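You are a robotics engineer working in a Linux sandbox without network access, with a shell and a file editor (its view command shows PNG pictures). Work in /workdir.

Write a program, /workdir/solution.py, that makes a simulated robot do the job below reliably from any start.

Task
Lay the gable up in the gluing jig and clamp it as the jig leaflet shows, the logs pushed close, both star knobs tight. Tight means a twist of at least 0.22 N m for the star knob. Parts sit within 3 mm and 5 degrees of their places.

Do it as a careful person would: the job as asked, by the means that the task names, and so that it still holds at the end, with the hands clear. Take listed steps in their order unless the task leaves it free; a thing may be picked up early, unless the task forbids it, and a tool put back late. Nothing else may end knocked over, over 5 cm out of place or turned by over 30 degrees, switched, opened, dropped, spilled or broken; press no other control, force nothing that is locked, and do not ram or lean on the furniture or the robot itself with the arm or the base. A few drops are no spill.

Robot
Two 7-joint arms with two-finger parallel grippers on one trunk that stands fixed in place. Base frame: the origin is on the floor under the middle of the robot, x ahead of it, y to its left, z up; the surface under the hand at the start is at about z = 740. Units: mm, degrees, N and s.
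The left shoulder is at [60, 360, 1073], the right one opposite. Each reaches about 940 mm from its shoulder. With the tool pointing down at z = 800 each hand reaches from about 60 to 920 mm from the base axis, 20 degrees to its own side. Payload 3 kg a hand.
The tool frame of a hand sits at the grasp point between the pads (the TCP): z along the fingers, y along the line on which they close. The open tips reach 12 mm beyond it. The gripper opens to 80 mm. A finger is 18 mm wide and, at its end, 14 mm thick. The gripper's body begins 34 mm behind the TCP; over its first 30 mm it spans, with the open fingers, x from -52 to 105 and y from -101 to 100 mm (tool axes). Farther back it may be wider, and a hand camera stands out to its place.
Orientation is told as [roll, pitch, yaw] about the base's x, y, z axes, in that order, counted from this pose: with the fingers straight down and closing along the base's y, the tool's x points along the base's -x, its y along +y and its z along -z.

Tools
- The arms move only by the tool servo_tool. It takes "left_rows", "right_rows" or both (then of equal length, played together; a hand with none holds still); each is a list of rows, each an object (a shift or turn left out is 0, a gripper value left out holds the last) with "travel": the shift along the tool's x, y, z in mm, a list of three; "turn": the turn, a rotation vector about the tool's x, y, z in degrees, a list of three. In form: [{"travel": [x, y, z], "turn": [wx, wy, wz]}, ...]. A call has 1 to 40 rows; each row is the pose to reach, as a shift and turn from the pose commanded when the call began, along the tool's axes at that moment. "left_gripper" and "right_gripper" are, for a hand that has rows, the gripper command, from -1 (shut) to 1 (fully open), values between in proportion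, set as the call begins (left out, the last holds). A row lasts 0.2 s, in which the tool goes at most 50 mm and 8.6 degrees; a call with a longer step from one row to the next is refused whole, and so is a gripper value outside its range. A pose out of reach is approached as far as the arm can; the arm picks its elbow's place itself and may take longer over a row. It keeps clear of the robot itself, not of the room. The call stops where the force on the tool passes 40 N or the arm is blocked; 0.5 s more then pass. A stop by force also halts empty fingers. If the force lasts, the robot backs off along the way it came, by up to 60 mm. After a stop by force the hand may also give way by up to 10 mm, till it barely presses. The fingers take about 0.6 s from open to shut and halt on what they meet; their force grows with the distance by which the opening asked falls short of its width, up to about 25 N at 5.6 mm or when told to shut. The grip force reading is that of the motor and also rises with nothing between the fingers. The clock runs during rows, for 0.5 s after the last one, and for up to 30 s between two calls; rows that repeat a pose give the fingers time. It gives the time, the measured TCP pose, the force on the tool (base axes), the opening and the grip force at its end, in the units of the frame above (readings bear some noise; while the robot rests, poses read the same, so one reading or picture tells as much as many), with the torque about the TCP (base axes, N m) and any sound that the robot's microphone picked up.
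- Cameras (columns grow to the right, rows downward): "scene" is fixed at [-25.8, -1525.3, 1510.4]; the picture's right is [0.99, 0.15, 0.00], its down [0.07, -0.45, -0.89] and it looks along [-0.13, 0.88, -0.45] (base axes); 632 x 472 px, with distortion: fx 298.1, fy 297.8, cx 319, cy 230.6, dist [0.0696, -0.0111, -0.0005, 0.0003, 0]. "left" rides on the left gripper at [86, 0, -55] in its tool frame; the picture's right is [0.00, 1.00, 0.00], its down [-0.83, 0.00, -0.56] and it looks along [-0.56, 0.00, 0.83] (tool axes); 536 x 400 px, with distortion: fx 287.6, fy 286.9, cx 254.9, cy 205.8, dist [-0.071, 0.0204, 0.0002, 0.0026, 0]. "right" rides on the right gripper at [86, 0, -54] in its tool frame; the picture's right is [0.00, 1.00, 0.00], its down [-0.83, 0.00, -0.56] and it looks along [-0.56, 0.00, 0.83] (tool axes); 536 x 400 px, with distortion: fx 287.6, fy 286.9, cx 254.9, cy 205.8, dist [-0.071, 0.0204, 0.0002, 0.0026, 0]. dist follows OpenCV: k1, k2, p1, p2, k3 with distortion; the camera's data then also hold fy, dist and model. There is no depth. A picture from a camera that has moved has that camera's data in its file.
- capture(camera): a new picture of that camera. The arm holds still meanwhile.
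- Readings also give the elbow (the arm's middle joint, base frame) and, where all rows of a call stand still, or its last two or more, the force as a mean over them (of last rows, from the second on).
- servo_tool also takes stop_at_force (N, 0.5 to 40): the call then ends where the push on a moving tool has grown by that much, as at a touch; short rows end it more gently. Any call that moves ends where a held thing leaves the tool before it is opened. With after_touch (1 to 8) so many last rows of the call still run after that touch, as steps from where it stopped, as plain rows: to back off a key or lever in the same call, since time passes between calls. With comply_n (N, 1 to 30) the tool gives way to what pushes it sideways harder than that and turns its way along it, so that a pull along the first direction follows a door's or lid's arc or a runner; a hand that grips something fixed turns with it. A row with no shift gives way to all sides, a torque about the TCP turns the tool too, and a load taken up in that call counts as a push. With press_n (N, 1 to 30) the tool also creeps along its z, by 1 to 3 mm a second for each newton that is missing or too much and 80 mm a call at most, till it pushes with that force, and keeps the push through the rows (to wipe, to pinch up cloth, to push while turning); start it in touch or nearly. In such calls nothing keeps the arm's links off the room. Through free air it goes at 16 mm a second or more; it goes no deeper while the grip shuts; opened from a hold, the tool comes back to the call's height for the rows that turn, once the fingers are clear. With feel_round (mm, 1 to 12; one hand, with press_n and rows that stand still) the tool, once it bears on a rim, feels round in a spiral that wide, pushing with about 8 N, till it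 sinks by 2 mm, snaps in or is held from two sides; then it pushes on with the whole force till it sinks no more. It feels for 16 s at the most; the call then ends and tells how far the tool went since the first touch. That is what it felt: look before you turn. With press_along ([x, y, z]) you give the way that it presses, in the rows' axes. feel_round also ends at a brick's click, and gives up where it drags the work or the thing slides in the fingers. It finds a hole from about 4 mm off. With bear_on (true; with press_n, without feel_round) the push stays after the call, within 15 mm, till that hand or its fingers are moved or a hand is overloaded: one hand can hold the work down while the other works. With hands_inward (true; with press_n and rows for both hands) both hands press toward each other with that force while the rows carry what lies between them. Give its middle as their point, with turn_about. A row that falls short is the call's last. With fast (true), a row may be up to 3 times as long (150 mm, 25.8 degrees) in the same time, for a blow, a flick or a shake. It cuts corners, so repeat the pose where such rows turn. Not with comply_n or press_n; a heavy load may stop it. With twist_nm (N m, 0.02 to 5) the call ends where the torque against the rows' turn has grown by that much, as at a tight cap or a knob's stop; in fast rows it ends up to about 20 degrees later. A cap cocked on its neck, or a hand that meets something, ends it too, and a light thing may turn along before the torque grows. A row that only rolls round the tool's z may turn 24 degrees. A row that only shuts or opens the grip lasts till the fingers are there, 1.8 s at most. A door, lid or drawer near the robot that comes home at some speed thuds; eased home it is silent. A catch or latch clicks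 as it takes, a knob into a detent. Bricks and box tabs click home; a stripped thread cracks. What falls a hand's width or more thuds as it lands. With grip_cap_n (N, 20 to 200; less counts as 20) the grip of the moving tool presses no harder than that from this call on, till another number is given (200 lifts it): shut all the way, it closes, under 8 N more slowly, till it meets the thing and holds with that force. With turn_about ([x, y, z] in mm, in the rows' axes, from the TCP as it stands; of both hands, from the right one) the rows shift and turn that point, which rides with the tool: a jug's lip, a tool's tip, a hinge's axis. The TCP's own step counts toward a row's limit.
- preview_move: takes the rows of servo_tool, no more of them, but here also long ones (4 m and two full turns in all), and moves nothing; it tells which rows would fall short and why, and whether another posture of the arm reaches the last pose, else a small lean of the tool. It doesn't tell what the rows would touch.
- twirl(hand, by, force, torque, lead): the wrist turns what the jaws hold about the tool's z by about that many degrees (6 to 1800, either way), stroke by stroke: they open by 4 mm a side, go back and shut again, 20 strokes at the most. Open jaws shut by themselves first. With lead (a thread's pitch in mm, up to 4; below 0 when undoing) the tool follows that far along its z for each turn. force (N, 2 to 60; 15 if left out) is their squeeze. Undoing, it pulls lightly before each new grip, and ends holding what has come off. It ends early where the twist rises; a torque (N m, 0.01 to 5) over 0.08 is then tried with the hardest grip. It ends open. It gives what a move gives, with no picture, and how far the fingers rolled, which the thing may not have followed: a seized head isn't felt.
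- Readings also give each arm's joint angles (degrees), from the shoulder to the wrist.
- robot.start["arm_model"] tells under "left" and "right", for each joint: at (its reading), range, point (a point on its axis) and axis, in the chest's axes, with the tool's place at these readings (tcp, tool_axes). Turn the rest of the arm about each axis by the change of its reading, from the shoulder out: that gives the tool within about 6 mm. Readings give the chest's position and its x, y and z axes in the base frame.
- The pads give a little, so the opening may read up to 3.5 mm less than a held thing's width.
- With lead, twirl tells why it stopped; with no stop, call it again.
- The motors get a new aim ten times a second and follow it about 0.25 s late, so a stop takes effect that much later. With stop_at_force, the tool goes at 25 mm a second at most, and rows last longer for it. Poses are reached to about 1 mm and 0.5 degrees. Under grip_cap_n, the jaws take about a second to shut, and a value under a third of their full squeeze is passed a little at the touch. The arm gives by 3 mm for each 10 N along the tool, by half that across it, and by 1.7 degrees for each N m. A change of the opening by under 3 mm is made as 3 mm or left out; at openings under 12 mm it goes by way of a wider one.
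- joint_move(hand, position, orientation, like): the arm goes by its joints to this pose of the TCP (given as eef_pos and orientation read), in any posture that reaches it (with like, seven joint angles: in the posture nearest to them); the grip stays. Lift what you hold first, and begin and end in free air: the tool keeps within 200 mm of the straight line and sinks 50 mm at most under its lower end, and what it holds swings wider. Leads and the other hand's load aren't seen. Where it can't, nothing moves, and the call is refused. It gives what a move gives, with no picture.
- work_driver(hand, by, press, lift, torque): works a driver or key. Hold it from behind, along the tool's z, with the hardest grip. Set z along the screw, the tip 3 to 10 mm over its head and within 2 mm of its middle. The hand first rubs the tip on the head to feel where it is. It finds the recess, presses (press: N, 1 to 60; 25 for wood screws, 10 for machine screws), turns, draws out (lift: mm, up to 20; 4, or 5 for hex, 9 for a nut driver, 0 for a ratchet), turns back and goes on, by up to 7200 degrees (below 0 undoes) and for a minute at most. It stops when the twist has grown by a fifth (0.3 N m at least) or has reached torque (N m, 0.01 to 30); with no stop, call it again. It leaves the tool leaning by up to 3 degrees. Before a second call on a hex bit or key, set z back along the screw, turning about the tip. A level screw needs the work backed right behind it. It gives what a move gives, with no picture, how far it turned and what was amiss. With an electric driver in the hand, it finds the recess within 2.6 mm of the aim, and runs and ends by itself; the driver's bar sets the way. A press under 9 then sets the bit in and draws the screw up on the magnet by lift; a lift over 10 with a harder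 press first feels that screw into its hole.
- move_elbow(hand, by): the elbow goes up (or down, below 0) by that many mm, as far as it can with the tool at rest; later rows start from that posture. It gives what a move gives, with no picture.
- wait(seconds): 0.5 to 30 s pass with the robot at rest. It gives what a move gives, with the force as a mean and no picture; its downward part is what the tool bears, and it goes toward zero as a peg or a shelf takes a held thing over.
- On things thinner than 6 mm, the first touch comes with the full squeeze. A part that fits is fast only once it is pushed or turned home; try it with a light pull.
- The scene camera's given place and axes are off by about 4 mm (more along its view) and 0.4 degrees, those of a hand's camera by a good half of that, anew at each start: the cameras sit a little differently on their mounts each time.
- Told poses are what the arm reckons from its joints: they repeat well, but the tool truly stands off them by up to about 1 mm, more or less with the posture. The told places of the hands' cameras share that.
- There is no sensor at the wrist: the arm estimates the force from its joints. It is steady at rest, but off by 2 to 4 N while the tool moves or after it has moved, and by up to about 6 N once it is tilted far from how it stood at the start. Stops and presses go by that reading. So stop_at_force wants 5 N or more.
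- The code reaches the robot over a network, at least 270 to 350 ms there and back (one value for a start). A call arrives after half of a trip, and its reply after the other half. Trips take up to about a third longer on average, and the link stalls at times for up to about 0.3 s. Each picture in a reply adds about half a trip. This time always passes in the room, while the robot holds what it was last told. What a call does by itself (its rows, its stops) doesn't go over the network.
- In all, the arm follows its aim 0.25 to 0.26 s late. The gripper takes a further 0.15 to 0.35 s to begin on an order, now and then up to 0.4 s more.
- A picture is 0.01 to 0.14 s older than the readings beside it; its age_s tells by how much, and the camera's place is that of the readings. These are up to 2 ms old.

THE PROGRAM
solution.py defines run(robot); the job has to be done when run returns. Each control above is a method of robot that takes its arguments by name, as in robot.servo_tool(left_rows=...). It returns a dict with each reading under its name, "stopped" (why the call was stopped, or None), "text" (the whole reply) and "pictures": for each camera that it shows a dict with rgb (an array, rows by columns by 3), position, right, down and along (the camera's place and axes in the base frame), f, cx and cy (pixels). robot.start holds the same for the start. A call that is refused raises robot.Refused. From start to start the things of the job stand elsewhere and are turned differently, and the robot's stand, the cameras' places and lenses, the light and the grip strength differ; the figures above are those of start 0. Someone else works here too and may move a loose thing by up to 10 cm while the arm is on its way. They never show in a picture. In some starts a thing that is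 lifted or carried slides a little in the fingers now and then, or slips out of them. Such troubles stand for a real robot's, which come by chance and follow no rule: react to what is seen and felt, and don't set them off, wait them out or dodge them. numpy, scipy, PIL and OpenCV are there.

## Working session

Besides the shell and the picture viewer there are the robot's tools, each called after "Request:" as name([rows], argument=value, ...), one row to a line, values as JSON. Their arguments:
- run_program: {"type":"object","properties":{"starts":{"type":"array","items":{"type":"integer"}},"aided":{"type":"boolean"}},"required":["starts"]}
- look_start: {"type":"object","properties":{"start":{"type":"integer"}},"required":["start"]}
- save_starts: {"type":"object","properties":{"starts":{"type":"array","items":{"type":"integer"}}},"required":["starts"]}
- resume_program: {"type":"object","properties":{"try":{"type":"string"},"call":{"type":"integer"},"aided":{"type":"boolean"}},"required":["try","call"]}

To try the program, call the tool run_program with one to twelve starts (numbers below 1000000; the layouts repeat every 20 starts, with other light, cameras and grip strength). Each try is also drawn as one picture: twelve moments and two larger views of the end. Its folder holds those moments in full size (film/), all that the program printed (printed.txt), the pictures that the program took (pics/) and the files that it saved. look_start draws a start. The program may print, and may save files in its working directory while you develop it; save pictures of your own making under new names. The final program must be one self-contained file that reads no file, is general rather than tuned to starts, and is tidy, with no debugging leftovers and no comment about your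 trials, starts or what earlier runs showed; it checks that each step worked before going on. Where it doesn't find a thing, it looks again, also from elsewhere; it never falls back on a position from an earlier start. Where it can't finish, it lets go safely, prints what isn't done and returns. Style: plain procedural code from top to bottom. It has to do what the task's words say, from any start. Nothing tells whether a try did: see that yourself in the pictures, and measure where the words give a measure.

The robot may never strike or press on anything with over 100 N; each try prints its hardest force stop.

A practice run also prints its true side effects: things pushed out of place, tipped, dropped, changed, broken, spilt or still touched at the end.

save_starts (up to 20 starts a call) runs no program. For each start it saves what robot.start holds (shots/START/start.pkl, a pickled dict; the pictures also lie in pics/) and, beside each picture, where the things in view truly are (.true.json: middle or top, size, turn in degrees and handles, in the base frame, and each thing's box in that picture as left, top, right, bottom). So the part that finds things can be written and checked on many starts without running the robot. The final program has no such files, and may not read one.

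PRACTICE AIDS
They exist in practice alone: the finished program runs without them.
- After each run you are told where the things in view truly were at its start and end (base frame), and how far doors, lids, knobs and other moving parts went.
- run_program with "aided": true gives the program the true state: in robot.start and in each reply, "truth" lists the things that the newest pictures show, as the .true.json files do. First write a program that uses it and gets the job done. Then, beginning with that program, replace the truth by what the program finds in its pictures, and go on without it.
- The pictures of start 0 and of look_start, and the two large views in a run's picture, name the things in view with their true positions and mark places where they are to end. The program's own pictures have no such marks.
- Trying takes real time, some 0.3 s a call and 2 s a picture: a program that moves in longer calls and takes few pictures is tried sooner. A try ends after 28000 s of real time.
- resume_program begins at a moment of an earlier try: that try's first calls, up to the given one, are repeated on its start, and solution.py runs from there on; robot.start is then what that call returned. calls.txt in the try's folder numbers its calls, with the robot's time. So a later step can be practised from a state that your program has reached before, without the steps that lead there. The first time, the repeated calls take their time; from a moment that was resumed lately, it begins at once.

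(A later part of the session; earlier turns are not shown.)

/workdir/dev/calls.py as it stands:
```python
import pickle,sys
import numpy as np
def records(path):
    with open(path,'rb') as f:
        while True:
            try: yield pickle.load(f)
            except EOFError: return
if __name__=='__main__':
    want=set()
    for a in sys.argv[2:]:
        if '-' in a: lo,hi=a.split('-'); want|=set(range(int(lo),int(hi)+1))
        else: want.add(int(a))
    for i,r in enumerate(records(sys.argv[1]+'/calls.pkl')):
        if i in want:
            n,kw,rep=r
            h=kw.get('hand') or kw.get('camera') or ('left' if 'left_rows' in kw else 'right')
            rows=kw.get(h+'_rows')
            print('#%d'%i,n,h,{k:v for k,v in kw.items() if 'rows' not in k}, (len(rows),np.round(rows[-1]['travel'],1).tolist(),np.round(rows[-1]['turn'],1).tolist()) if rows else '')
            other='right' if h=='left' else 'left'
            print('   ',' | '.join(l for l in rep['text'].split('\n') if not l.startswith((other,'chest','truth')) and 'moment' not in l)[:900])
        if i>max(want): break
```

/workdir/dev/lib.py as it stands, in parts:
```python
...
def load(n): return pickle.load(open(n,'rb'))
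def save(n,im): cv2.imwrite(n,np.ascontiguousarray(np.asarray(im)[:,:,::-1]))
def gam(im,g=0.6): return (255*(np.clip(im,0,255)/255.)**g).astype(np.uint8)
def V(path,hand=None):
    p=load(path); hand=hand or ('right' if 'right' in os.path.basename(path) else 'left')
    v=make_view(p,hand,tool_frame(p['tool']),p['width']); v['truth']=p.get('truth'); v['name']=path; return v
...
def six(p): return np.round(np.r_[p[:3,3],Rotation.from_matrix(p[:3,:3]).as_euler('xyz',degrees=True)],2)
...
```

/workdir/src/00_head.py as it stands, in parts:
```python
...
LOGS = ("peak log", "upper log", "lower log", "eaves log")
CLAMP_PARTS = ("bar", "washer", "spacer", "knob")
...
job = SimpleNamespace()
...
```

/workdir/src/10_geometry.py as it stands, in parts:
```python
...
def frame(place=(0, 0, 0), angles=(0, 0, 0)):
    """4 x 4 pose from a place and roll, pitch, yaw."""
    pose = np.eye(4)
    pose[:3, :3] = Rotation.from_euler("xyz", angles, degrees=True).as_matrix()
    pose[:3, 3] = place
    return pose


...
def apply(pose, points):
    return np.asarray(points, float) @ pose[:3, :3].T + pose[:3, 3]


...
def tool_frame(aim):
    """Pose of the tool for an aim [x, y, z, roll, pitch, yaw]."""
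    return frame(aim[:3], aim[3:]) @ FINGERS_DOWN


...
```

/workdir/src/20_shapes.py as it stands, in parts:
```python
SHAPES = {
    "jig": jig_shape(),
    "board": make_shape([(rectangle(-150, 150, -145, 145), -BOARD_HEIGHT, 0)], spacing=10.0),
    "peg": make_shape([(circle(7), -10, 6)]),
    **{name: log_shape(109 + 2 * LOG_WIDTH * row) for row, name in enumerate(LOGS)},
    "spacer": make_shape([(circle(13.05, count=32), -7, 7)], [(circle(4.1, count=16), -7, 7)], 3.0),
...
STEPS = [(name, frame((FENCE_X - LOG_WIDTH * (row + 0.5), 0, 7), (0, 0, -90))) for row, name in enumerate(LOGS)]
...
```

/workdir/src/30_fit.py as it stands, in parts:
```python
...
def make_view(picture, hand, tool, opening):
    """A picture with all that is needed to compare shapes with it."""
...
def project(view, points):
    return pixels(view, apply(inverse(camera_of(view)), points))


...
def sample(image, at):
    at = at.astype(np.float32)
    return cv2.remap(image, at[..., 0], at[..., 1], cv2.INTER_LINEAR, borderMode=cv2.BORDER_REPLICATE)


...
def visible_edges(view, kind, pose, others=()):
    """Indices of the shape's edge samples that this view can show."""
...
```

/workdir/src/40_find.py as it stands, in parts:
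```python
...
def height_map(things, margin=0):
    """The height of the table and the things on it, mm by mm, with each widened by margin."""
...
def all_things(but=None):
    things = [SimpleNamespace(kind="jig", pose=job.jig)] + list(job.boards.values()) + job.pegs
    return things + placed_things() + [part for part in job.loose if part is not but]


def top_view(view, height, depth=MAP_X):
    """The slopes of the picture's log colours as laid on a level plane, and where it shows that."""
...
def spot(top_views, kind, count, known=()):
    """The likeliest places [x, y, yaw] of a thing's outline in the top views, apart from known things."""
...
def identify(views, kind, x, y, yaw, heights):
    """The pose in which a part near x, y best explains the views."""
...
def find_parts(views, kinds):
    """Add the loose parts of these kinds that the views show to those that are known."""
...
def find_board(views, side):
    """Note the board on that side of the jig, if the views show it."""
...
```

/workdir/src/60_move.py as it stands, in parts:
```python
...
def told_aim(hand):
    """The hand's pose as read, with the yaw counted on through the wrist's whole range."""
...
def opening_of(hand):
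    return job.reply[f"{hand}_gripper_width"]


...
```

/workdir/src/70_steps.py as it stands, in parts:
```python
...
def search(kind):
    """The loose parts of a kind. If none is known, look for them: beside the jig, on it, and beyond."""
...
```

```bash
cd /workdir && python dev/calls.py runs/009_start104 166-169 175-177 144-147 246-250| cut -c1-1000 | sed 's/[a-z]*_joint angles[^|]*|//; s/[a-z]*_elbow[^|]*|//; s/[a-z]* joints allow[^|]*|//'; for s in 100 109 111; do echo == $s; grep -E "stop|thread|MISHAP|  jig|ASIDE" runs/009_start$s/trace.txt | sed -n '9,$p'| cut -c1-150; done
```

```text
#144 servo_tool right {'stop_at_force': 7.0} (20, [0.2, -0.0, 29.0], [0.0, 0.0, -0.0])
    t: 333.6 | right_eef_pos: [698.8, 85.4, 800.4] | right_orientation: [0.1, -0.4, 29.7] | right_contact_force: [-0.3, 0.0, 1.6] | right_gripper_width: 25.1 | right_gripper_force: 24.0 |    stopped in row 7 (right hand): the force on the tool changed by as much as was asked; the commanded pose now lies on the row's line, as far along as the tool got
#145 servo_tool right {'press_n': 8, 'feel_round': 4, 'press_along': [0.006981260297961552, -0.0017452858334771775, 0.999974107655799]} (3, [-0.0, 0.0, -0.0], [-0.0, -0.0, -0.0])
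    t: 342.3 | right_eef_pos: [696.1, 84.8, 790.4] | right_orientation: [0.2, -1.2, 30.2] | right_contact_force: [0.3, 0.5, 1.7] | right_mean force: [-0.72, 0.07, 8.84] | right_gripper_width: 24.6 | right_gripper_force: 23.9 |    the right tool went since the first touch: [-1.9, -1.0, -5.5] | stopped in row 3 (right hand): it sank and bears again, or is held from two sides; the commanded pose is now the measured one
#146 servo_tool right {'stop_at_force': 7.0} (11, [0.3, -0.1, 15.5], [0.2, 0.9, 0.3])
    t: 344.0 | right_eef_pos: [696.1, 84.8, 790.2] | right_orientation: [0.2, -1.2, 30.2] | right_contact_force: [-0.9, -0.3, 1.7] | right_gripper_width: 24.6 | right_gripper_force: 23.3 |    stopped in row 4 (right hand): the force on the tool changed by as much as was asked; the commanded pose now lies on the row's line, as far along as the tool got
#147 servo_tool right {'press_n': 8, 'feel_round': 4, 'press_along': [0.020942419883356954, -0.0034898858576848215, 0.9997745924687873]} (3, [0.0, 0.0, 0.0], [-0.0, -0.0, -0.0])
    t: 348.8 | right_eef_pos: [695.9, 84.8, 776.4] | right_orientation: [0.0, -1.1, 30.2] | right_contact_force: [0.1, 0.2, 0.4] | right_mean force: [-0.93, -0.29, 6.51] | right_gripper_width: 24.6 | right_gripper_force: 23.8 |    the right tool went since the first touch: [-0.4, 0.0, -13.7] | stopped in row 3 (right hand): it sank and bears again, or is held from two sides; the commanded pose is now the measured one
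#166 servo_tool left {} (5, [0.5, 0.3, 25.5], [0.0, 0.1, 0.1])
    t: 390.7 | left_eef_pos: [676.1, 154.2, 819.8] | left_orientation: [0.2, -0.1, -0.3] | left_contact_force: [0.1, 0.4, 1.2] | left_gripper_width: 21.4 | left_gripper_force: 24.2 |   left joints allow a turn about the tool's z of: [260.0, -130.0]
#167 servo_tool left {'stop_at_force': 7.0} (23, [0.0, -0.0, 33.0], [0.0, 0.0, 0.0])
    t: 393.4 | left_eef_pos: [675.8, 154.0, 812.6] | left_orientation: [0.2, -0.2, -0.3] | left_contact_force: [0.3, 0.6, 0.5] | left_gripper_width: 21.4 | left_gripper_force: 24.3 |    stopped in row 9 (left hand): the force on the tool changed by as much as was asked; the commanded pose now lies on the row's line, as far along as the tool got
#168 servo_tool left {'press_n': 8, 'feel_round': 4, 'press_along': [0.003490651415223733, -0.0034906301489807767, 0.9999878153526977]} (3, [0.0, -0.0, 0.0], [0.0, -0.0, -0.0])
    t: 413.3 | left_eef_pos: [670.8, 154.9, 787.5] | left_orientation: [0.1, -0.1, 0.8] | left_contact_force: [1.6, -0.9, 6.6] | left_mean force: [-0.16, 0.31, 7.02] | left_gripper_width: 21.4 | left_gripper_force: 24.2 |    the left tool went since the first touch: [-4.6, 0.8, -1.1]
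#169 servo_tool left {'stop_at_force': 7.0} (1, [0.0, -0.0, 0.8], [0.1, 0.1, 1.1])
    t: 414.4 | left_eef_pos: [670.7, 155.2, 787.4] | left_orientation: [0.3, -0.1, 0.0] | left_contact_force: [-0.1, -0.8, 7.9] | left_gripper_width: 21.4 | left_gripper_force: 24.1 |   left joints allow a turn about the tool's z of: [260.0, -130.0]
#175 servo_tool left {'stop_at_force': 7.0} (23, [0.1, -0.0, 33.1], [0.0, 0.0, -0.1])
    t: 423.4 | left_eef_pos: [670.8, 155.0, 812.8] | left_orientation: [0.2, -0.2, 0.4] | left_contact_force: [0.1, 0.3, 0.9] | left_gripper_width: 21.4 | left_gripper_force: 24.5 |    stopped in row 8 (left hand): the force on the tool changed by as much as was asked; the commanded pose now lies on the row's line, as far along as the tool got
#176 servo_tool left {'press_n': 8, 'feel_round': 4, 'press_along': [0.003490651415223732, -0.0034906301489807763, 0.9999878153526972]} (3, [0.0, 0.0, 0.0], [-0.0, 0.0, 0.0])
    t: 427.5 | left_eef_pos: [669.7, 155.3, 787.6] | left_orientation: [0.4, -0.1, 0.4] | left_contact_force: [-0.6, 0.8, 1.3] | left_mean force: [-0.72, 0.9, 4.12] | left_gripper_width: 21.4 | left_gripper_force: 23.3 |    the left tool went since the first touch: [-1.0, 0.3, -7.6] | stopped in row 3 (left hand): it sank and bears again, or is held from two sides; the commanded pose is now the measured one
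#177 servo_tool left {'stop_at_force': 7.0} (1, [0.0, -0.0, 1.1], [0.4, 0.0, 0.1])
    t: 428.6 | left_eef_pos: [669.8, 155.3, 787.7] | left_orientation: [-0.1, -0.2, 0.4] | left_contact_force: [-0.4, 1.2, 3.2] | left_gripper_width: 21.4 | left_gripper_force: 24.0 |   left joints allow a turn about the tool's z of: [260.0, -130.0]
#246 twirl right {'hand': 'right', 'by': 1440, 'torque': 0.3, 'lead': 1.25} 
    t: 642.4 | right_eef_pos: [650.3, 154.7, 817.1] | right_orientation: [0.7, 0.3, -65.5] | right_contact_force: [0.0, 1.0, 0.9] | right_mean force: [0.05, 0.55, 1.05] | right_gripper_width: 54.7 | right_gripper_force: 0.0 |   fingers rolled: 1010.0 | strokes: 7
#247 twirl right {'hand': 'right', 'by': 1440, 'torque': 0.3, 'lead': 1.25} 
    t: 705.5 | right_eef_pos: [650.5, 155.8, 814.9] | right_orientation: [-0.2, 0.2, -66.3] | right_contact_force: [0.7, 0.9, 0.3] | right_mean force: [0.54, 0.95, 0.35] | right_gripper_width: 54.7 | right_gripper_force: 0.0 |   fingers rolled: 900.0 | strokes: 6
#248 twirl right {'hand': 'right', 'by': 1440, 'torque': 0.3, 'lead': 1.25} 
    t: 742.1 | right_eef_pos: [650.1, 155.3, 815.3] | right_orientation: [0.1, -0.3, 61.3] | right_contact_force: [0.2, -0.7, -0.3] | right_mean force: [0.18, -0.71, -0.2] | right_gripper_width: 54.7 | right_gripper_force: 0.0 |   fingers rolled: 260.0 | strokes: 4 | stopped: the twist at the wrist rose to the torque asked for
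#249 servo_tool right {'right_gripper': 0.3999999999999999} (4, [-0.2, 0.1, -30.0], [-0.0, -0.0, 0.0])
    t: 743.8 | right_eef_pos: [649.9, 155.1, 845.1] | right_orientation: [0.1, -0.3, 61.3] | right_contact_force: [0.2, -0.2, -0.1] | right_gripper_width: 54.7 | right_gripper_force: 0.2 |   right joints allow a turn about the tool's z of: [150.0, -200.0]
#250 servo_tool right {'right_gripper': 1.0} (12, [57.2, 30.2, -53.7], [-5.1, 9.2, 61.2])
    t: 747.5 | right_eef_pos: [596.2, 118.5, 898.6] | right_orientation: [0.1, 9.8, 0.3] | right_contact_force: [-0.9, -0.3, 0.2] | right_gripper_width: 79.8 | right_gripper_force: 0.0 |   right joints allow a turn about the tool's z of: [90.0, -270.0]
== 100
 271 #121   jig [619.7, 19.8, 761.7, 0.1, 0.1, 0.1] [([620.0, 20.0, 771.0], -90.0, 0)]
 279 #124 thread True [696.6, 55.4, 777.2, 0.1, -1.1, 30.3] [697.2, 55.6, 775.6, 0.1, -1.0, 30.0]
 286 #128   jig [619.4, 20.1, 761.9, 0.1, 0.1, 0.1] [([620.0, 20.0, 771.0], -90.0, 0)]
 310 #140   jig [619.9, 20.0, 761.8, 0.1, 0.1, 0.0] [([620.0, 20.0, 771.0], -90.0, 0)]
 312 #142    stop servo_tool [700.2, -12.2, 796.6] F [0.7, -1.0, 0.8] w 24.7 stopped in row 11 (right hand): the force on the tool changed by as much 
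 316 #143    stop servo_tool [699.9, -12.8, 779.3] F [-0.5, 0.4, 2.3] w 24.7 stopped in row 3 (right hand): it sank and bears again, or is held from t
 320 #145 thread True [699.9, -12.7, 779.3, 0.0, 9.7, 30.0] [700.3, -12.6, 779.5, 0.0, 9.5, 29.9]
 326 #149   jig [619.7, 20.1, 761.9, 0.1, 0.1, 0.1] [([620.0, 20.0, 771.0], -90.0, 0)]
 344 #157   jig [619.8, 19.9, 761.7, 0.1, 0.1, 0.1] [([620.0, 20.0, 771.0], -90.0, 0)]
 347 #159    stop servo_tool [675.5, 54.8, 797.9] F [1.5, 1.3, 0.8] w 21.2 stopped in row 18 (right hand): the force on the tool changed by as much as
 351 #160    stop servo_tool [675.1, 54.8, 789.6] F [-0.4, -1.1, 1.3] w 21.2 stopped in row 3 (right hand): it sank and bears again, or is held from t
 355 #162 thread True [674.6, 55.0, 789.6, 0.2, 0.3, 0.1] [675.6, 55.1, 789.5, 0.1, -0.1, 0.1]
 361 #166   jig [619.4, 20.1, 761.8, 0.1, 0.1, 0.1] [([620.0, 20.0, 771.0], -90.0, 0)]
 388 #178   jig [619.4, 20.0, 761.7, 0.1, 0.1, 0.0] [([620.0, 20.0, 771.0], -90.0, 0)]
 391 #180    stop servo_tool [675.7, -14.2, 797.8] F [0.1, 0.3, -1.1] w 21.4 stopped in row 21 (right hand): the force on the tool changed by as much 
 396 #181    stop servo_tool [675.8, -15.0, 789.8] F [0.0, 0.3, 2.0] w 21.2 stopped in row 3 (right hand): it sank and bears again, or is held from tw
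 400 #183 thread True [675.3, -14.6, 789.7, 0.0, 0.5, -0.0] [676.0, -14.6, 789.4, 0.0, 0.3, -0.1]
 406 #187   jig [619.3, 20.0, 761.9, 0.1, 0.1, 0.1] [([620.0, 20.0, 771.0], -90.0, 0)]
 422 #195   jig [619.8, 20.1, 761.7, 0.1, 0.1, 0.0] [([620.0, 20.0, 771.0], -90.0, 0)]
 428 #198 thread True [653.9, 55.5, 800.7, 0.1, -0.2, 29.9] [653.6, 54.9, 800.8, 0.1, -0.3, 29.9]
 434 #202   jig [619.6, 20.1, 761.8, 0.1, 0.1, 0.1] [([620.0, 20.0, 771.0], -90.0, 0)]
 450 #210   jig [619.7, 19.8, 761.8, 0.1, 0.1, -0.1] [([620.0, 20.0, 771.0], -90.0, 0)]
 456 #213 thread True [654.0, -14.8, 800.7, 0.1, 0.1, 29.9] [653.5, -15.2, 800.9, 0.1, 0.2, 30.1]
 463 #217   jig [619.5, 19.8, 761.9, 0.1, 0.1, 0.0] [([620.0, 20.0, 771.0], -90.0, 0)]
 481 #225   jig [619.8, 19.8, 761.7, 0.1, 0.1, -0.0] [([620.0, 20.0, 771.0], -90.0, 0)]
 483 #227    stop servo_tool [654.5, 55.5, 821.1] F [0.6, 0.6, 1.3] w 34.7 stopped in row 9 (right hand): the force on the tool changed by as much as 
 486 #228 thread True [654.5, 55.5, 821.1, -0.1, -0.8, 30.5] [654.9, 55.3, 813.5, 0.1, -0.7, 30.5]
 486 #229    stop twirl [653.6, 55.0, 817.3] F [0.2, -0.6, 0.8] w 53.8  ['fingers rolled: 1010.0']
 551 #230    stop twirl [653.7, 55.0, 814.5] F [0.8, -0.1, -0.3] w 53.8  ['fingers rolled: 900.0']
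 615 #231    stop twirl [653.6, 54.5, 813.0] F [0.5, 0.2, -0.8] w 53.8 the twist at the wrist rose to the torque asked for ['fingers rolled: 267.0']
 654 #234   jig [619.1, 19.7, 761.8, 0.1, 0.1, 0.0] [([620.0, 20.0, 771.0], -90.0, 0)]
 690 #252 ASIDE [('knob', [463.4, 21.4, 752.1, -0.0, 0.1, -15.5], np.float64(0.64))]
 708 #260   jig [619.4, 19.7, 761.7, 0.1, 0.1, -0.1] [([620.0, 20.0, 771.0], -90.0, 0)]
 710 #262    stop servo_tool [653.6, -15.2, 821.5] F [2.0, 0.9, 0.2] w 35.6 stopped in row 9 (right hand): the force on the tool changed by as much as
 713 #263 thread True [653.6, -15.2, 821.5, 0.1, -1.4, 29.7] [654.0, -15.3, 813.4, 0.1, -1.2, 29.6]
 713 #264    stop twirl [653.7, -14.8, 816.6] F [1.2, 0.1, -0.5] w 54.7  ['fingers rolled: 1020.0']
 777 #265    stop twirl [653.8, -15.3, 813.8] F [0.8, -1.0, 0.9] w 54.7  ['fingers rolled: 900.0']
 839 #266    stop twirl [653.6, -15.0, 813.5] F [1.4, -0.6, -2.1] w 54.7 the twist at the wrist rose to the torque asked for ['fingers rolled: 236.0']
 880 #269   jig [619.2, 19.8, 761.8, 0.1, 0.1, -0.0] [([620.0, 20.0, 771.0], -90.0, 0)]
== 109
 277 #121   jig [619.5, 70.5, 759.6, -0.0, 0.0, -0.1] [([620.0, 70.0, 771.0], -90.0, 0)]
 279 #123    stop servo_tool [695.9, 105.9, 798.4] F [0.5, -2.8, 0.0] w 24.6 stopped in row 7 (right hand): the force on the tool changed by as much a
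 282 #124    stop servo_tool [694.4, 104.2, 788.6] F [2.3, 0.1, 0.0] w 24.6 stopped in row 3 (right hand): it sank and bears again, or is held from tw
 286 #125    stop servo_tool [694.4, 104.2, 788.3] F [1.1, -1.2, 0.6] w 24.6 stopped in row 4 (right hand): the force on the tool changed by as much a
 288 #126    stop servo_tool [693.4, 104.0, 774.8] F [-1.0, -4.1, 0.8] w 24.6 stopped in row 3 (right hand): it sank and bears again, or is held from 
 292 #127 thread True [693.4, 104.0, 774.8, -0.1, -13.7, 30.0] [696.2, 105.7, 773.6, -0.0, -13.0, 29.9]
 299 #131   jig [619.1, 70.0, 759.8, -0.0, 0.0, -0.1] [([620.0, 70.0, 771.0], -90.0, 0)]
 317 #139   jig [619.4, 70.2, 759.7, -0.0, 0.0, -0.2] [([620.0, 70.0, 771.0], -90.0, 0)]
 325 #142 thread True [695.7, 35.1, 776.9, 0.1, -0.7, 29.8] [696.3, 35.2, 776.5, 0.0, -0.7, 29.8]
 331 #146   jig [619.1, 70.0, 759.9, -0.0, 0.0, -0.1] [([620.0, 70.0, 771.0], -90.0, 0)]
 354 #155   jig [620.6, 70.1, 761.8, -0.0, 0.0, 0.1] [([620.0, 70.0, 771.0], -90.0, 0)]
 357 #157    stop servo_tool [634.6, 105.2, 817.4] F [0.1, -1.0, -0.8] w 21.1 stopped in row 7 (left hand): the force on the tool changed by as much a
 359 #158    stop servo_tool [633.1, 105.7, 790.9] F [-0.2, -1.1, 0.3] w 21.1 stopped in row 3 (left hand): it sank and bears again, or is held from t
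 370 #160 thread True [633.1, 105.7, 791.8, -0.2, 2.4, -0.1] [635.0, 105.1, 791.1, -0.0, 2.1, -0.0]
 375 #164   jig [620.9, 70.3, 761.7, -0.0, 0.0, 0.3] [([619.0, 70.0, 771.0], -90.0, 0)]
 397 #173   jig [619.1, 70.5, 759.7, -0.0, 0.0, -0.1] [([619.0, 70.0, 771.0], -90.0, 0)]
 400 #175    stop servo_tool [674.3, 35.0, 787.8] F [0.2, -3.7, 0.5] w 21.1 stopped in row 22 (right hand): the force on the tool changed by as much a
 405 #176 thread True [674.3, 35.0, 787.8, 0.0, -3.6, 179.9] [674.6, 34.9, 786.8, -0.0, -3.5, 179.9]
 416 #180   jig [619.2, 70.2, 759.7, -0.0, 0.0, 0.2] [([619.0, 70.0, 771.0], -90.0, 0)]
 433 #188   jig [618.9, 70.0, 759.6, -0.0, 0.0, -0.1] [([619.0, 70.0, 771.0], -90.0, 0)]
 439 #191 thread True [653.1, 104.7, 799.0, 0.1, 0.1, 45.2] [653.2, 104.3, 798.6, 0.0, 0.0, 45.0]
 446 #195   jig [618.5, 70.0, 759.8, -0.0, 0.0, 0.0] [([619.0, 70.0, 771.0], -90.0, 0)]
 461 #203   jig [618.9, 69.9, 759.6, -0.0, 0.0, -0.1] [([619.0, 70.0, 771.0], -90.0, 0)]
 468 #206 thread True [653.0, 34.9, 799.0, 0.1, 0.2, 29.7] [652.8, 34.6, 798.7, 0.0, 0.3, 29.9]
 474 #210   jig [618.6, 69.9, 759.8, -0.0, 0.0, 0.0] [([619.0, 70.0, 771.0], -90.0, 0)]
 494 #218   jig [619.2, 69.9, 759.6, -0.0, 0.0, -0.1] [([619.0, 70.0, 771.0], -90.0, 0)]
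 496 #220    stop servo_tool [652.5, 104.7, 820.1] F [-0.2, -2.8, 1.5] w 35.1 stopped in row 9 (right hand): the force on the tool changed by as much 
 499 #221 thread True [652.5, 104.7, 820.1, -0.1, -0.6, 36.6] [652.8, 104.5, 812.2, -0.0, -0.7, 36.6]
 499 #222    stop twirl [652.9, 104.7, 816.1] F [0.6, -3.2, -0.9] w 53.8  ['fingers rolled: 1010.0']
 566 #223    stop twirl [653.1, 104.6, 811.7] F [0.8, -1.6, -0.7] w 53.9  ['fingers rolled: 900.0']
 630 #224    stop twirl [653.1, 104.8, 810.5] F [3.0, -1.4, -1.1] w 53.9 the twist at the wrist rose to the torque asked for ['fingers rolled: 235.0']
 672 #227   jig [618.9, 70.2, 759.7, -0.0, 0.0, 0.1] [([619.0, 70.0, 771.0], -90.0, 0)]
 690 #235   jig [619.2, 69.9, 759.7, -0.0, 0.0, -0.2] [([619.0, 70.0, 771.0], -90.0, 0)]
 692 #237    stop servo_tool [651.1, 33.7, 823.2] F [1.1, -2.1, 1.4] w 34.7 stopped in row 9 (right hand): the force on the tool changed by as much as
 695 #238    stop servo_tool [652.2, 34.3, 819.2] F [1.6, -1.3, 1.1] w 34.7 stopped in row 3 (right hand): it sank and bears again, or is held from tw
 701 #240 thread True [652.2, 34.3, 819.2, 0.0, 0.3, 29.6] [651.5, 33.6, 812.0, 0.0, 0.8, 29.7]
 701 #241    stop twirl [652.7, 34.5, 815.6] F [0.4, -2.2, -1.6] w 53.9  ['fingers rolled: 1010.0']
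 768 #242    stop twirl [652.7, 34.6, 812.1] F [0.7, -2.5, -0.7] w 53.9  ['fingers rolled: 900.0']
 832 #243    stop twirl [652.6, 34.6, 811.5] F [1.7, -3.2, -0.1] w 53.9 the twist at the wrist rose to the torque asked for ['fingers rolled: 260.0']
 874 #246   jig [619.5, 69.5, 759.6, -0.0, 0.0, -0.2] [([619.0, 70.0, 771.0], -90.0, 0)]
== 111
 274 #121   jig [570.5, -28.3, 761.4, 0.2, -0.0, -0.2] [([570.0, -30.0, 771.0], -90.0, 0)]
 277 #123    stop servo_tool [648.2, 7.6, 800.4] F [-0.4, 0.7, 0.3] w 24.8 stopped in row 6 (right hand): the force on the tool changed by as much as 
 279 #124    stop servo_tool [647.1, 6.5, 776.8] F [-1.9, -0.9, 0.9] w 24.8 stopped in row 3 (right hand): it sank and bears again, or is held from tw
 287 #126 thread True [647.2, 6.6, 776.8, 0.1, -0.7, 29.6] [648.2, 7.6, 775.0, 0.1, -0.9, 29.6]
 293 #130   jig [570.2, -28.2, 761.4, 0.2, -0.0, -0.1] [([570.0, -30.0, 771.0], -90.0, 0)]
 310 #138   jig [570.6, -28.2, 761.4, 0.2, -0.0, -0.2] [([570.0, -30.0, 771.0], -90.0, 0)]
 313 #140    stop servo_tool [649.1, -63.0, 799.5] F [0.1, -2.8, 0.7] w 24.8 stopped in row 6 (right hand): the force on the tool changed by as much a
 315 #141    stop servo_tool [647.5, -63.3, 791.6] F [0.0, -1.0, -1.8] w 24.8 stopped in row 3 (right hand): it sank and bears again, or is held from 
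 321 #142    stop servo_tool [647.5, -63.3, 791.5] F [-0.4, -1.5, -1.4] w 24.8 stopped in row 4 (right hand): the force on the tool changed by as much
 322 #143    stop servo_tool [646.5, -63.5, 775.0] F [0.3, -0.5, -0.6] w 24.8 stopped in row 3 (right hand): it sank and bears again, or is held from 
 329 #144 thread True [646.5, -63.5, 775.0, 0.0, -0.7, 29.8] [648.4, -62.9, 774.3, 0.1, -0.2, 30.0]
 336 #148   jig [570.2, -28.0, 761.4, 0.2, -0.0, -0.1] [([570.0, -30.0, 771.0], -90.0, 0)]
 354 #156   jig [570.5, -28.0, 761.3, 0.2, -0.0, -0.1] [([570.0, -30.0, 771.0], -90.0, 0)]
 356 #158    stop servo_tool [627.5, 6.0, 811.2] F [-1.6, -0.4, 0.6] w 21.4 stopped in row 13 (right hand): the force on the tool changed by as much a
 359 #159    stop servo_tool [624.9, 5.6, 804.1] F [-3.6, -3.9, -0.2] w 21.4 stopped in row 3 (right hand): it sank and bears again, or is held from t
 366 #160    stop servo_tool [624.9, 5.6, 804.0] F [-1.8, -1.4, -1.4] w 21.4 stopped in row 4 (right hand): the force on the tool changed by as much a
 368 #161    stop servo_tool [623.9, 5.0, 803.0] F [-4.5, -0.7, 1.5] w 21.4 stopped in row 3 (right hand): it sank and bears again, or is held from tw
 375 #162 thread False [623.9, 5.0, 803.0, 1.0, -0.9, 1.1] [625.6, 6.8, 790.7, 0.2, -0.1, -0.0]
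 379 #165   jig [569.1, -28.8, 761.3, 0.2, -0.0, 0.0] [([569.0, -31.0, 771.0], -90.0, 0)]
 381 #167    stop servo_tool [623.7, 6.1, 815.7] F [-2.6, -0.9, -1.0] w 21.4 stopped in row 8 (right hand): the force on the tool changed by as much a
 384 #168    stop servo_tool [622.9, 5.7, 790.0] F [-2.7, -1.8, -0.3] w 21.4 stopped in row 3 (right hand): it sank and bears again, or is held from t
 389 #170 thread True [622.9, 5.7, 790.0, 0.3, -9.5, 0.0] [623.3, 5.9, 789.0, 0.2, -9.3, 0.2]
 394 #174   jig [569.0, -29.0, 761.4, 0.2, -0.0, 0.0] [([569.0, -31.0, 771.0], -90.0, 0)]
 402 #178    stop servo_tool [382.0, -280.1, 761.7] F [-2.3, -1.3, 1.6] w 35.7 stopped in row 12 (right hand): the force on the tool changed by as muc
 415 #183   jig [569.3, -29.2, 761.3, 0.2, -0.0, 0.0] [([569.0, -31.0, 771.0], -90.0, 0)]
 417 #185    stop servo_tool [625.3, -65.2, 805.0] F [-2.2, -3.1, -0.8] w 21.1 stopped in row 18 (right hand): the force on the tool changed by as muc
 422 #186    stop servo_tool [624.6, -65.1, 796.5] F [-1.9, -0.9, 0.7] w 21.1 stopped in row 3 (right hand): it sank and bears again, or is held from 
 426 #188 thread True [624.2, -64.9, 796.7, 0.3, -0.4, 0.5] [625.4, -64.4, 796.2, 0.2, -0.4, 0.4]
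 432 #192   jig [568.9, -29.0, 761.4, 0.2, -0.0, 0.0] [([569.0, -31.0, 771.0], -90.0, 0)]
 448 #200   jig [569.1, -29.2, 761.3, 0.2, -0.0, -0.0] [([569.0, -31.0, 771.0], -90.0, 0)]
 454 #203 thread True [604.1, 5.8, 800.6, 0.3, 0.1, 30.1] [603.5, 5.9, 800.5, 0.1, -0.0, 30.0]
 460 #207   jig [568.9, -29.1, 761.4, 0.2, -0.0, 0.0] [([569.0, -31.0, 771.0], -90.0, 0)]
 475 #215   jig [569.4, -29.2, 761.4, 0.2, -0.0, -0.1] [([569.0, -31.0, 771.0], -90.0, 0)]
 481 #218 thread True [603.3, -64.3, 800.6, 0.2, 0.1, 29.7] [603.2, -64.4, 800.4, 0.2, 0.1, 29.7]
 487 #222   jig [568.8, -29.1, 761.4, 0.2, -0.0, 0.0] [([569.0, -31.0, 771.0], -90.0, 0)]
 504 #230   jig [569.0, -29.3, 761.3, 0.2, -0.0, -0.0] [([569.0, -31.0, 771.0], -90.0, 0)]
 506 #232    stop servo_tool [603.1, 5.9, 824.5] F [-2.6, -2.5, 0.8] w 35.7 stopped in row 7 (right hand): the force on the tool changed by as much as
 508 #233    stop servo_tool [603.4, 5.5, 820.7] F [-1.0, -3.1, 0.2] w 35.7 stopped in row 3 (right hand): it sank and bears again, or is held from tw
 515 #235 thread True [603.4, 5.5, 820.7, -0.1, -1.4, 30.5] [603.3, 5.8, 812.5, 0.1, -1.5, 30.6]
 515 #236    stop twirl [602.5, 4.5, 816.9] F [-1.5, -0.6, -1.6] w 54.7  ['fingers rolled: 1020.0']
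 579 #237    stop twirl [602.5, 4.9, 812.7] F [-0.5, -1.3, 1.0] w 54.7  ['fingers rolled: 900.0']
 640 #238    stop twirl [602.7, 6.0, 810.8] F [1.3, -1.9, -0.6] w 54.7 the twist at the wrist rose to the torque asked for ['fingers rolled: 260.0']
 680 #241   jig [568.6, -28.8, 761.3, 0.2, -0.0, 0.1] [([569.0, -31.0, 771.0], -90.0, 0)]
 697 #249   jig [569.0, -28.9, 761.4, 0.2, -0.0, -0.0] [([569.0, -31.0, 771.0], -90.0, 0)]
 700 #251    stop servo_tool [602.3, -64.5, 821.2] F [-0.9, -3.0, -0.2] w 34.7 stopped in row 9 (right hand): the force on the tool changed by as much
 702 #252 thread True [602.3, -64.5, 821.2, 0.1, -0.4, 29.7] [602.2, -64.6, 813.1, 0.2, -0.6, 29.4]
 702 #253    stop twirl [602.3, -65.0, 816.0] F [-2.6, -1.3, 0.2] w 54.1  ['fingers rolled: 1030.0']
 766 #254    stop twirl [602.1, -64.4, 811.6] F [-1.0, -0.3, 0.7] w 54.1  ['fingers rolled: 900.0']
 827 #255    stop twirl [602.5, -64.3, 809.6] F [-1.2, -2.2, 0.1] w 54.1 the twist at the wrist rose to the torque asked for ['fingers rolled: 241.0']
 866 #258   jig [569.5, -29.1, 761.2, 0.2, -0.0, -0.0] [([568.0, -31.0, 771.0], -90.0, 0)]
```

```bash
cd /workdir && export OMP_NUM_THREADS=1 OPENBLAS_NUM_THREADS=1 && cat >> dev/lib.py <<'E'
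sys.path.insert(0,'/workdir/dev')
from calls import records
def run_views(run,upto=10**9):
    """call number -> view, for the captures of a run (with the truth that came with them)."""
    out={}
    for i,r in enumerate(records(run+'/calls.pkl')):
        if i>upto: break
        if i==0: job.reply=r; continue
        n,kw,rep=r
        if n=='capture':
            h=kw['camera']; v=make_view(rep['pictures'][h],h,tool_frame(told_aim(h)),opening_of(h)); v['truth']=rep.get('truth'); v['name']=(run,i); out[i]=v
        elif 'left_eef_pos' in rep: job.reply=rep
    return out
def run_state(run):
    import re
    job.jig_level={}
    for l in open(run+'/trace.txt'):
        m=re.search(r' cal (\w+) (\[.*?\]) (\[.*?\])',l)
        if m:
            j,mt=eval(m[2]),eval(m[3]); job.mount[m[1]]=frame(mt[:3],mt[3:]); job.jig=frame(j[:3],j[3:]); job.jig_level[m[1]]=j[2]
    job.table_z=np.mean(list(job.jig_level.values()))-21
    job.bench=np.r_[job.jig[:2,3]-[150,0],job.table_z]
    job.boards, job.pegs, job.loose, job.placed = {}, [], [], {}
    job.failed_aims, job.doubted = [], []
E
cat > dev/t1.py <<'E'
exec(open('dev/lib.py').read())
run='runs/009_start116'
vs=run_views(run,66); run_state(run)
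print(list(vs))
views=[vs[i] for i in (59,61,63,65)]
tops=[top_view(v, job.table_z + 21, job.jig[0, 3] + np.array([-270, 195])) for v in views]
pl=spot(tops,'peak log',5,[]); print(pl)
h=height_map(all_things())
for p in pl+[(470,-28,90),(470,-28,-90)]:
    q=identify(views,'peak log',*p,h); print(p,six(q.pose),q.score)
save('pics/t1.png',np.vstack([np.hstack([gam(v['image'])[::-1,::-1] for v in views[k:k+2]]) for k in (0,2)]))
E
python dev/t1.py
```

```text
[3, 5, 7, 9, 11, 14, 16, 18, 20, 22, 24, 26, 28, 30, 32, 34, 47, 49, 51, 53, 55, 57, 59, 61, 63, 65]
[(np.float64(692.0), np.float64(246.0), np.float32(266.59314)), (np.float64(626.0), np.float64(216.0), np.float32(266.59314)), (np.float64(532.0), np.float64(-30.0), np.float32(91.03181)), (np.float64(496.0), np.float64(252.0), np.float32(266.59314)), (np.float64(486.0), np.float64(-266.0), np.float32(91.03181))]
(np.float64(692.0), np.float64(246.0), np.float32(266.59314)) [692.62 249.2  747.27  -0.01  -0.01 -90.53] 0.1871648949991476
(np.float64(626.0), np.float64(216.0), np.float32(266.59314)) [625.04 217.06 747.38   0.04  -0.01 -90.15] 0.09017094045047115
(np.float64(532.0), np.float64(-30.0), np.float32(91.03181)) [531.28 -28.83 768.1    0.24  -0.02  90.35] 0.12834844566794634
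(np.float64(496.0), np.float64(252.0), np.float32(266.59314)) [494.05 252.99 750.24 -98.57  -4.51 -94.44] 0.07461644332810259
(np.float64(486.0), np.float64(-266.0), np.float32(91.03181)) [ 489.   -261.61  749.89   86.99    2.46   89.68] 0.2980581121176818
(470, -28, 90) [469.88 -27.77 750.93  90.22   0.04  89.8 ] 0.6810497521836902
(470, -28, -90) [469.88 -27.77 750.93  89.78  -0.04 -90.2 ] 0.6810497599262582
```

View /workdir/pics/t1.png

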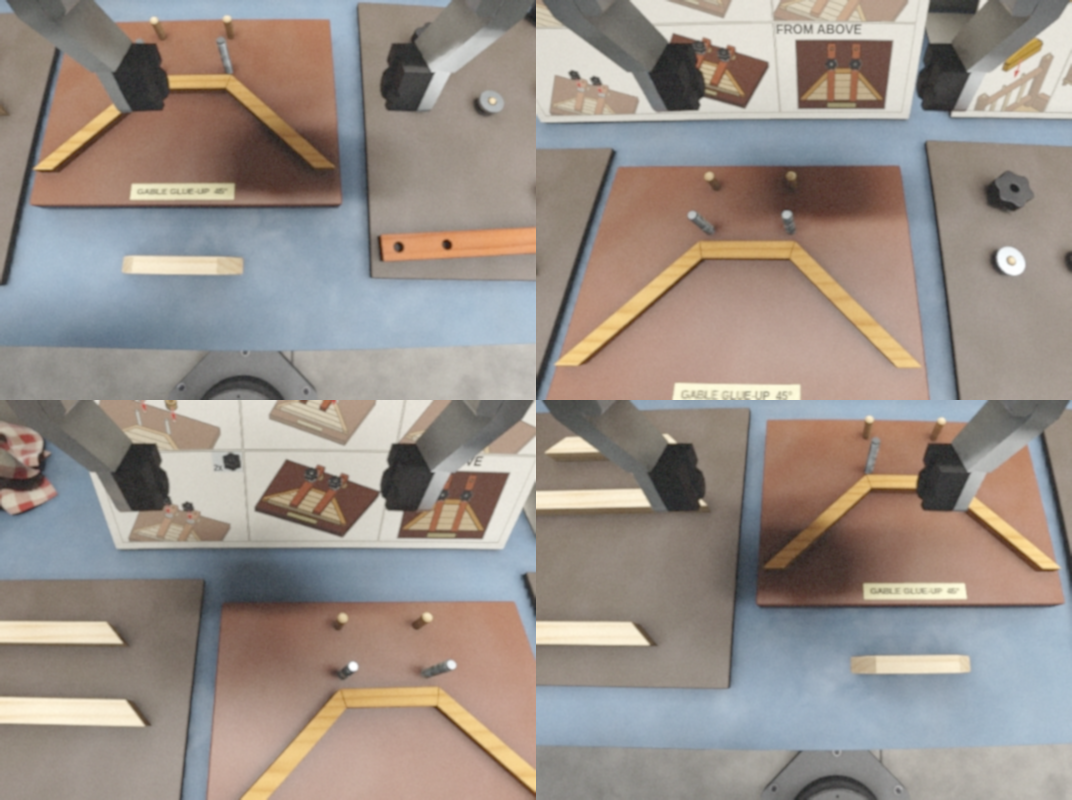

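```bash
cd /workdir && export OMP_NUM_THREADS=1 OPENBLAS_NUM_THREADS=1 && cat dev/t_find.py | head -60; ls runs/008_start0 | head -60 | tr '\n' ' '
```

```text
exec(open('/workdir/dev/lib.py').read())
import time
M=load('dev/mounts.pkl')
for (s,h),(m,J) in M.items():
    if len(sys.argv)>1 and h!=sys.argv[1]: continue
    T=load(f'runs/008_start{s}/truth.pkl'); t0=time.time()
    job.mount[h]=m; job.jig=J; job.table_z=J[2,3]-21; job.boards={}; job.pegs=[]; job.dbg=[]; job.loose=[]; job.placed={} if h=='left' else {k:STEPS[k][1] for k in range(4)}
    vs=[V(f'runs/008_start{s}/{h}_sur{k}.pkl') for k in range(4)]
    find_board(vs,1); b=job.boards.get(1); find_parts(vs); line=[]
    for p in [b]+job.loose:
        tr=[t for t in T if all(w in t['name'] for w in p.kind.split())]
        t=min(tr,key=lambda t:np.linalg.norm(t['centre']-p.pose[:3,3])); e=np.linalg.norm((t['centre']-p.pose[:3,3])[:2 if p is b else 3])
        line.append('%s %.2f e%.1f'%(p.kind.split()[0],p.score,e)+(' T%d/%d'%(tilt_of(p.pose),t['tilt']) if max(tilt_of(p.pose),t['tilt'])>1.5 else '')+(' Y%d'%wrap(yaw_of(p.pose)-t['yaw']) if p is not b and not SHAPES[p.kind]['round'] and abs(wrap(yaw_of(p.pose)-t['yaw']))>1.5 else ''))
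    print(s,h[0],round(time.time()-t0),'s',' | '.join(line)); print('      ',*['%s %s'%(k.split()[0],'/'.join('%.2f'%x for x in v)) for k,v in job.dbg if v])
calls.txt film film.png left_0_log_B.pkl left_1_log_B.pkl left_2_log_B.pkl left_3_log_B.pkl left_cal0.pkl left_cal1.pkl left_cal2.pkl left_cal3.pkl left_sur0.pkl left_sur1.pkl left_sur2.pkl left_sur3.pkl over.pkl pics printed.txt right_0_spacer_A.pkl right_0_spacer_B.pkl right_1_bar_A.pkl right_1_bar_B.pkl right_2_washer_A.pkl right_2_washer_B.pkl right_3_spacer_A.pkl right_3_spacer_B.pkl right_4_bar_A.pkl right_4_bar_B.pkl right_5_washer_A.pkl right_5_washer_B.pkl right_6_knob_A.pkl right_6_knob_B.pkl right_7_knob_A.pkl right_7_knob_B.pkl right_cal0.pkl right_cal1.pkl right_cal2.pkl right_cal3.pkl right_sur0.pkl right_sur1.pkl right_sur2.pkl right_sur3.pkl solution.py truth.pkl 
```

```bash
cd /workdir && export OMP_NUM_THREADS=1 OPENBLAS_NUM_THREADS=1 && cat > dev/t_col.py <<'E'
exec(open('/workdir/dev/lib.py').read())
def colour(views,kind,pose):
    out=[]
    for v in views:
        idx=visible_edges(v,kind,pose)
        if len(idx)<8: continue
        pts=SHAPES[kind]['points'][idx]*([0.9,0.9,0] if kind=='jig' else 0.7)
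        out.append(sample(v['image'],project(v,apply(pose,pts))[None])[0])
    c=np.log(np.vstack(out)+4)
    return np.median(np.c_[c[:,0]-c[:,2],c[:,0]-c[:,1],c[:,1]],axis=0)
M=load('dev/mounts.pkl'); rows={}
for (s,h),(m,J) in M.items():
    job.mount[h]=m; job.jig=J; job.table_z=J[2,3]-21; job.boards={}; job.pegs=[]; job.loose=[]; job.placed={} if h=='left' else {k:STEPS[k][1] for k in range(4)}
    ref=colour([V(f'runs/008_start{s}/{h}_cal{k}.pkl') for k in range(4)],'jig',J)
    vs=[V(f'runs/008_start{s}/{h}_sur{k}.pkl') for k in range(4)]
    find_board(vs,1); find_parts(vs,LOGS[::-1] if h=='left' else CLAMP_PARTS)
    print(s,h,np.round(ref,2),' '.join('%s %.2f'%(p.kind.split()[0],p.score) for p in job.loose))
    for p in job.loose: rows.setdefault(p.kind.split()[-1],[]).append(colour(vs,p.kind,p.pose)-ref)
for k,v in rows.items(): v=np.array(v); print(k,len(v),'min',v.min(0).round(2),'med',np.median(v,0).round(2),'max',v.max(0).round(2))
E
time python dev/t_col.py
```

```text
0 left [0.66 0.38 3.98] eaves 0.65 lower 0.43 upper 0.55 peak 0.50
0 right [0.64 0.38 4.05] bar 0.72 bar 0.60 washer 0.88 washer 0.86 spacer 0.83 spacer 0.65 knob 0.52 knob 0.36
23 left [0.46 0.31 3.96] eaves 0.58 lower 0.64 upper 0.57 peak 0.62
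23 right [0.55 0.35 4.1 ] bar 0.86 bar 0.82 washer 0.87 washer 0.87 spacer 0.92 spacer 0.80 knob 0.69 knob 0.42
24 left [0.62 0.35 4.03] eaves 0.72 lower 0.68 upper 0.67 peak 0.56
24 right [0.66 0.38 4.26] bar 0.67 bar 0.49 washer 0.76 washer 0.73 spacer 0.70 spacer 0.67 knob 0.65 knob 0.58
32 left [0.69 0.4  4.06] eaves 0.84 lower 0.89 upper 0.77 peak 0.61
32 right [0.61 0.35 4.19] bar 0.90 bar 0.80 washer 0.86 washer 0.84 spacer 0.86 spacer 0.78 knob 0.65 knob 0.63
33 left [0.67 0.36 4.11] eaves 0.78 lower 0.68 upper 0.72 peak 0.50
33 right [0.67 0.36 4.18] bar 0.71 bar 0.51 washer 0.71 washer 0.71 spacer 0.69 spacer 0.65 knob 0.61 knob 0.56
34 left [0.58 0.33 3.95] eaves 0.69 lower 0.60 upper 0.66 peak 0.51
34 right [0.57 0.33 3.93] bar 0.88 bar 0.82 washer 0.89 washer 0.87 spacer 0.78 spacer 0.75 knob 0.67 knob 0.57
36 left [0.63 0.34 4.11] eaves 0.68 lower 0.74 upper 0.60 peak 0.48
36 right [0.64 0.36 4.36] bar 0.88 bar 0.86 washer 0.89 washer 0.85 spacer 0.86 spacer 0.82 knob 0.66 knob 0.65
18 left [0.57 0.34 4.  ] eaves 0.75 lower 0.87 upper 0.58 peak 0.53
18 right [0.85 0.53 4.  ] bar 0.84 bar 0.73 washer 0.86 washer 0.83 spacer 0.88 spacer 0.65 knob 0.66 knob 0.60
log 32 min [-0.39 -0.28  0.54] med [-0.27 -0.24  1.  ] max [-0.15 -0.2   1.19]
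bar 16 min [ 0.46  0.21 -0.45] med [0.57 0.31 0.17] max [0.73 0.4  0.5 ]
washer 16 min [-0.7  -0.42  0.72] med [-0.66 -0.38  0.86] max [-0.55 -0.35  1.05]
spacer 16 min [-0.19 -0.21 -0.23] med [-0.14 -0.19  0.79] max [ 0.05 -0.1   0.95]
knob 16 min [-0.71 -0.39 -1.12] med [-0.65 -0.37 -0.67] max [-0.59 -0.33 -0.14]
real	2m3.341s
user	2m2.460s
sys	0m1.088s
```

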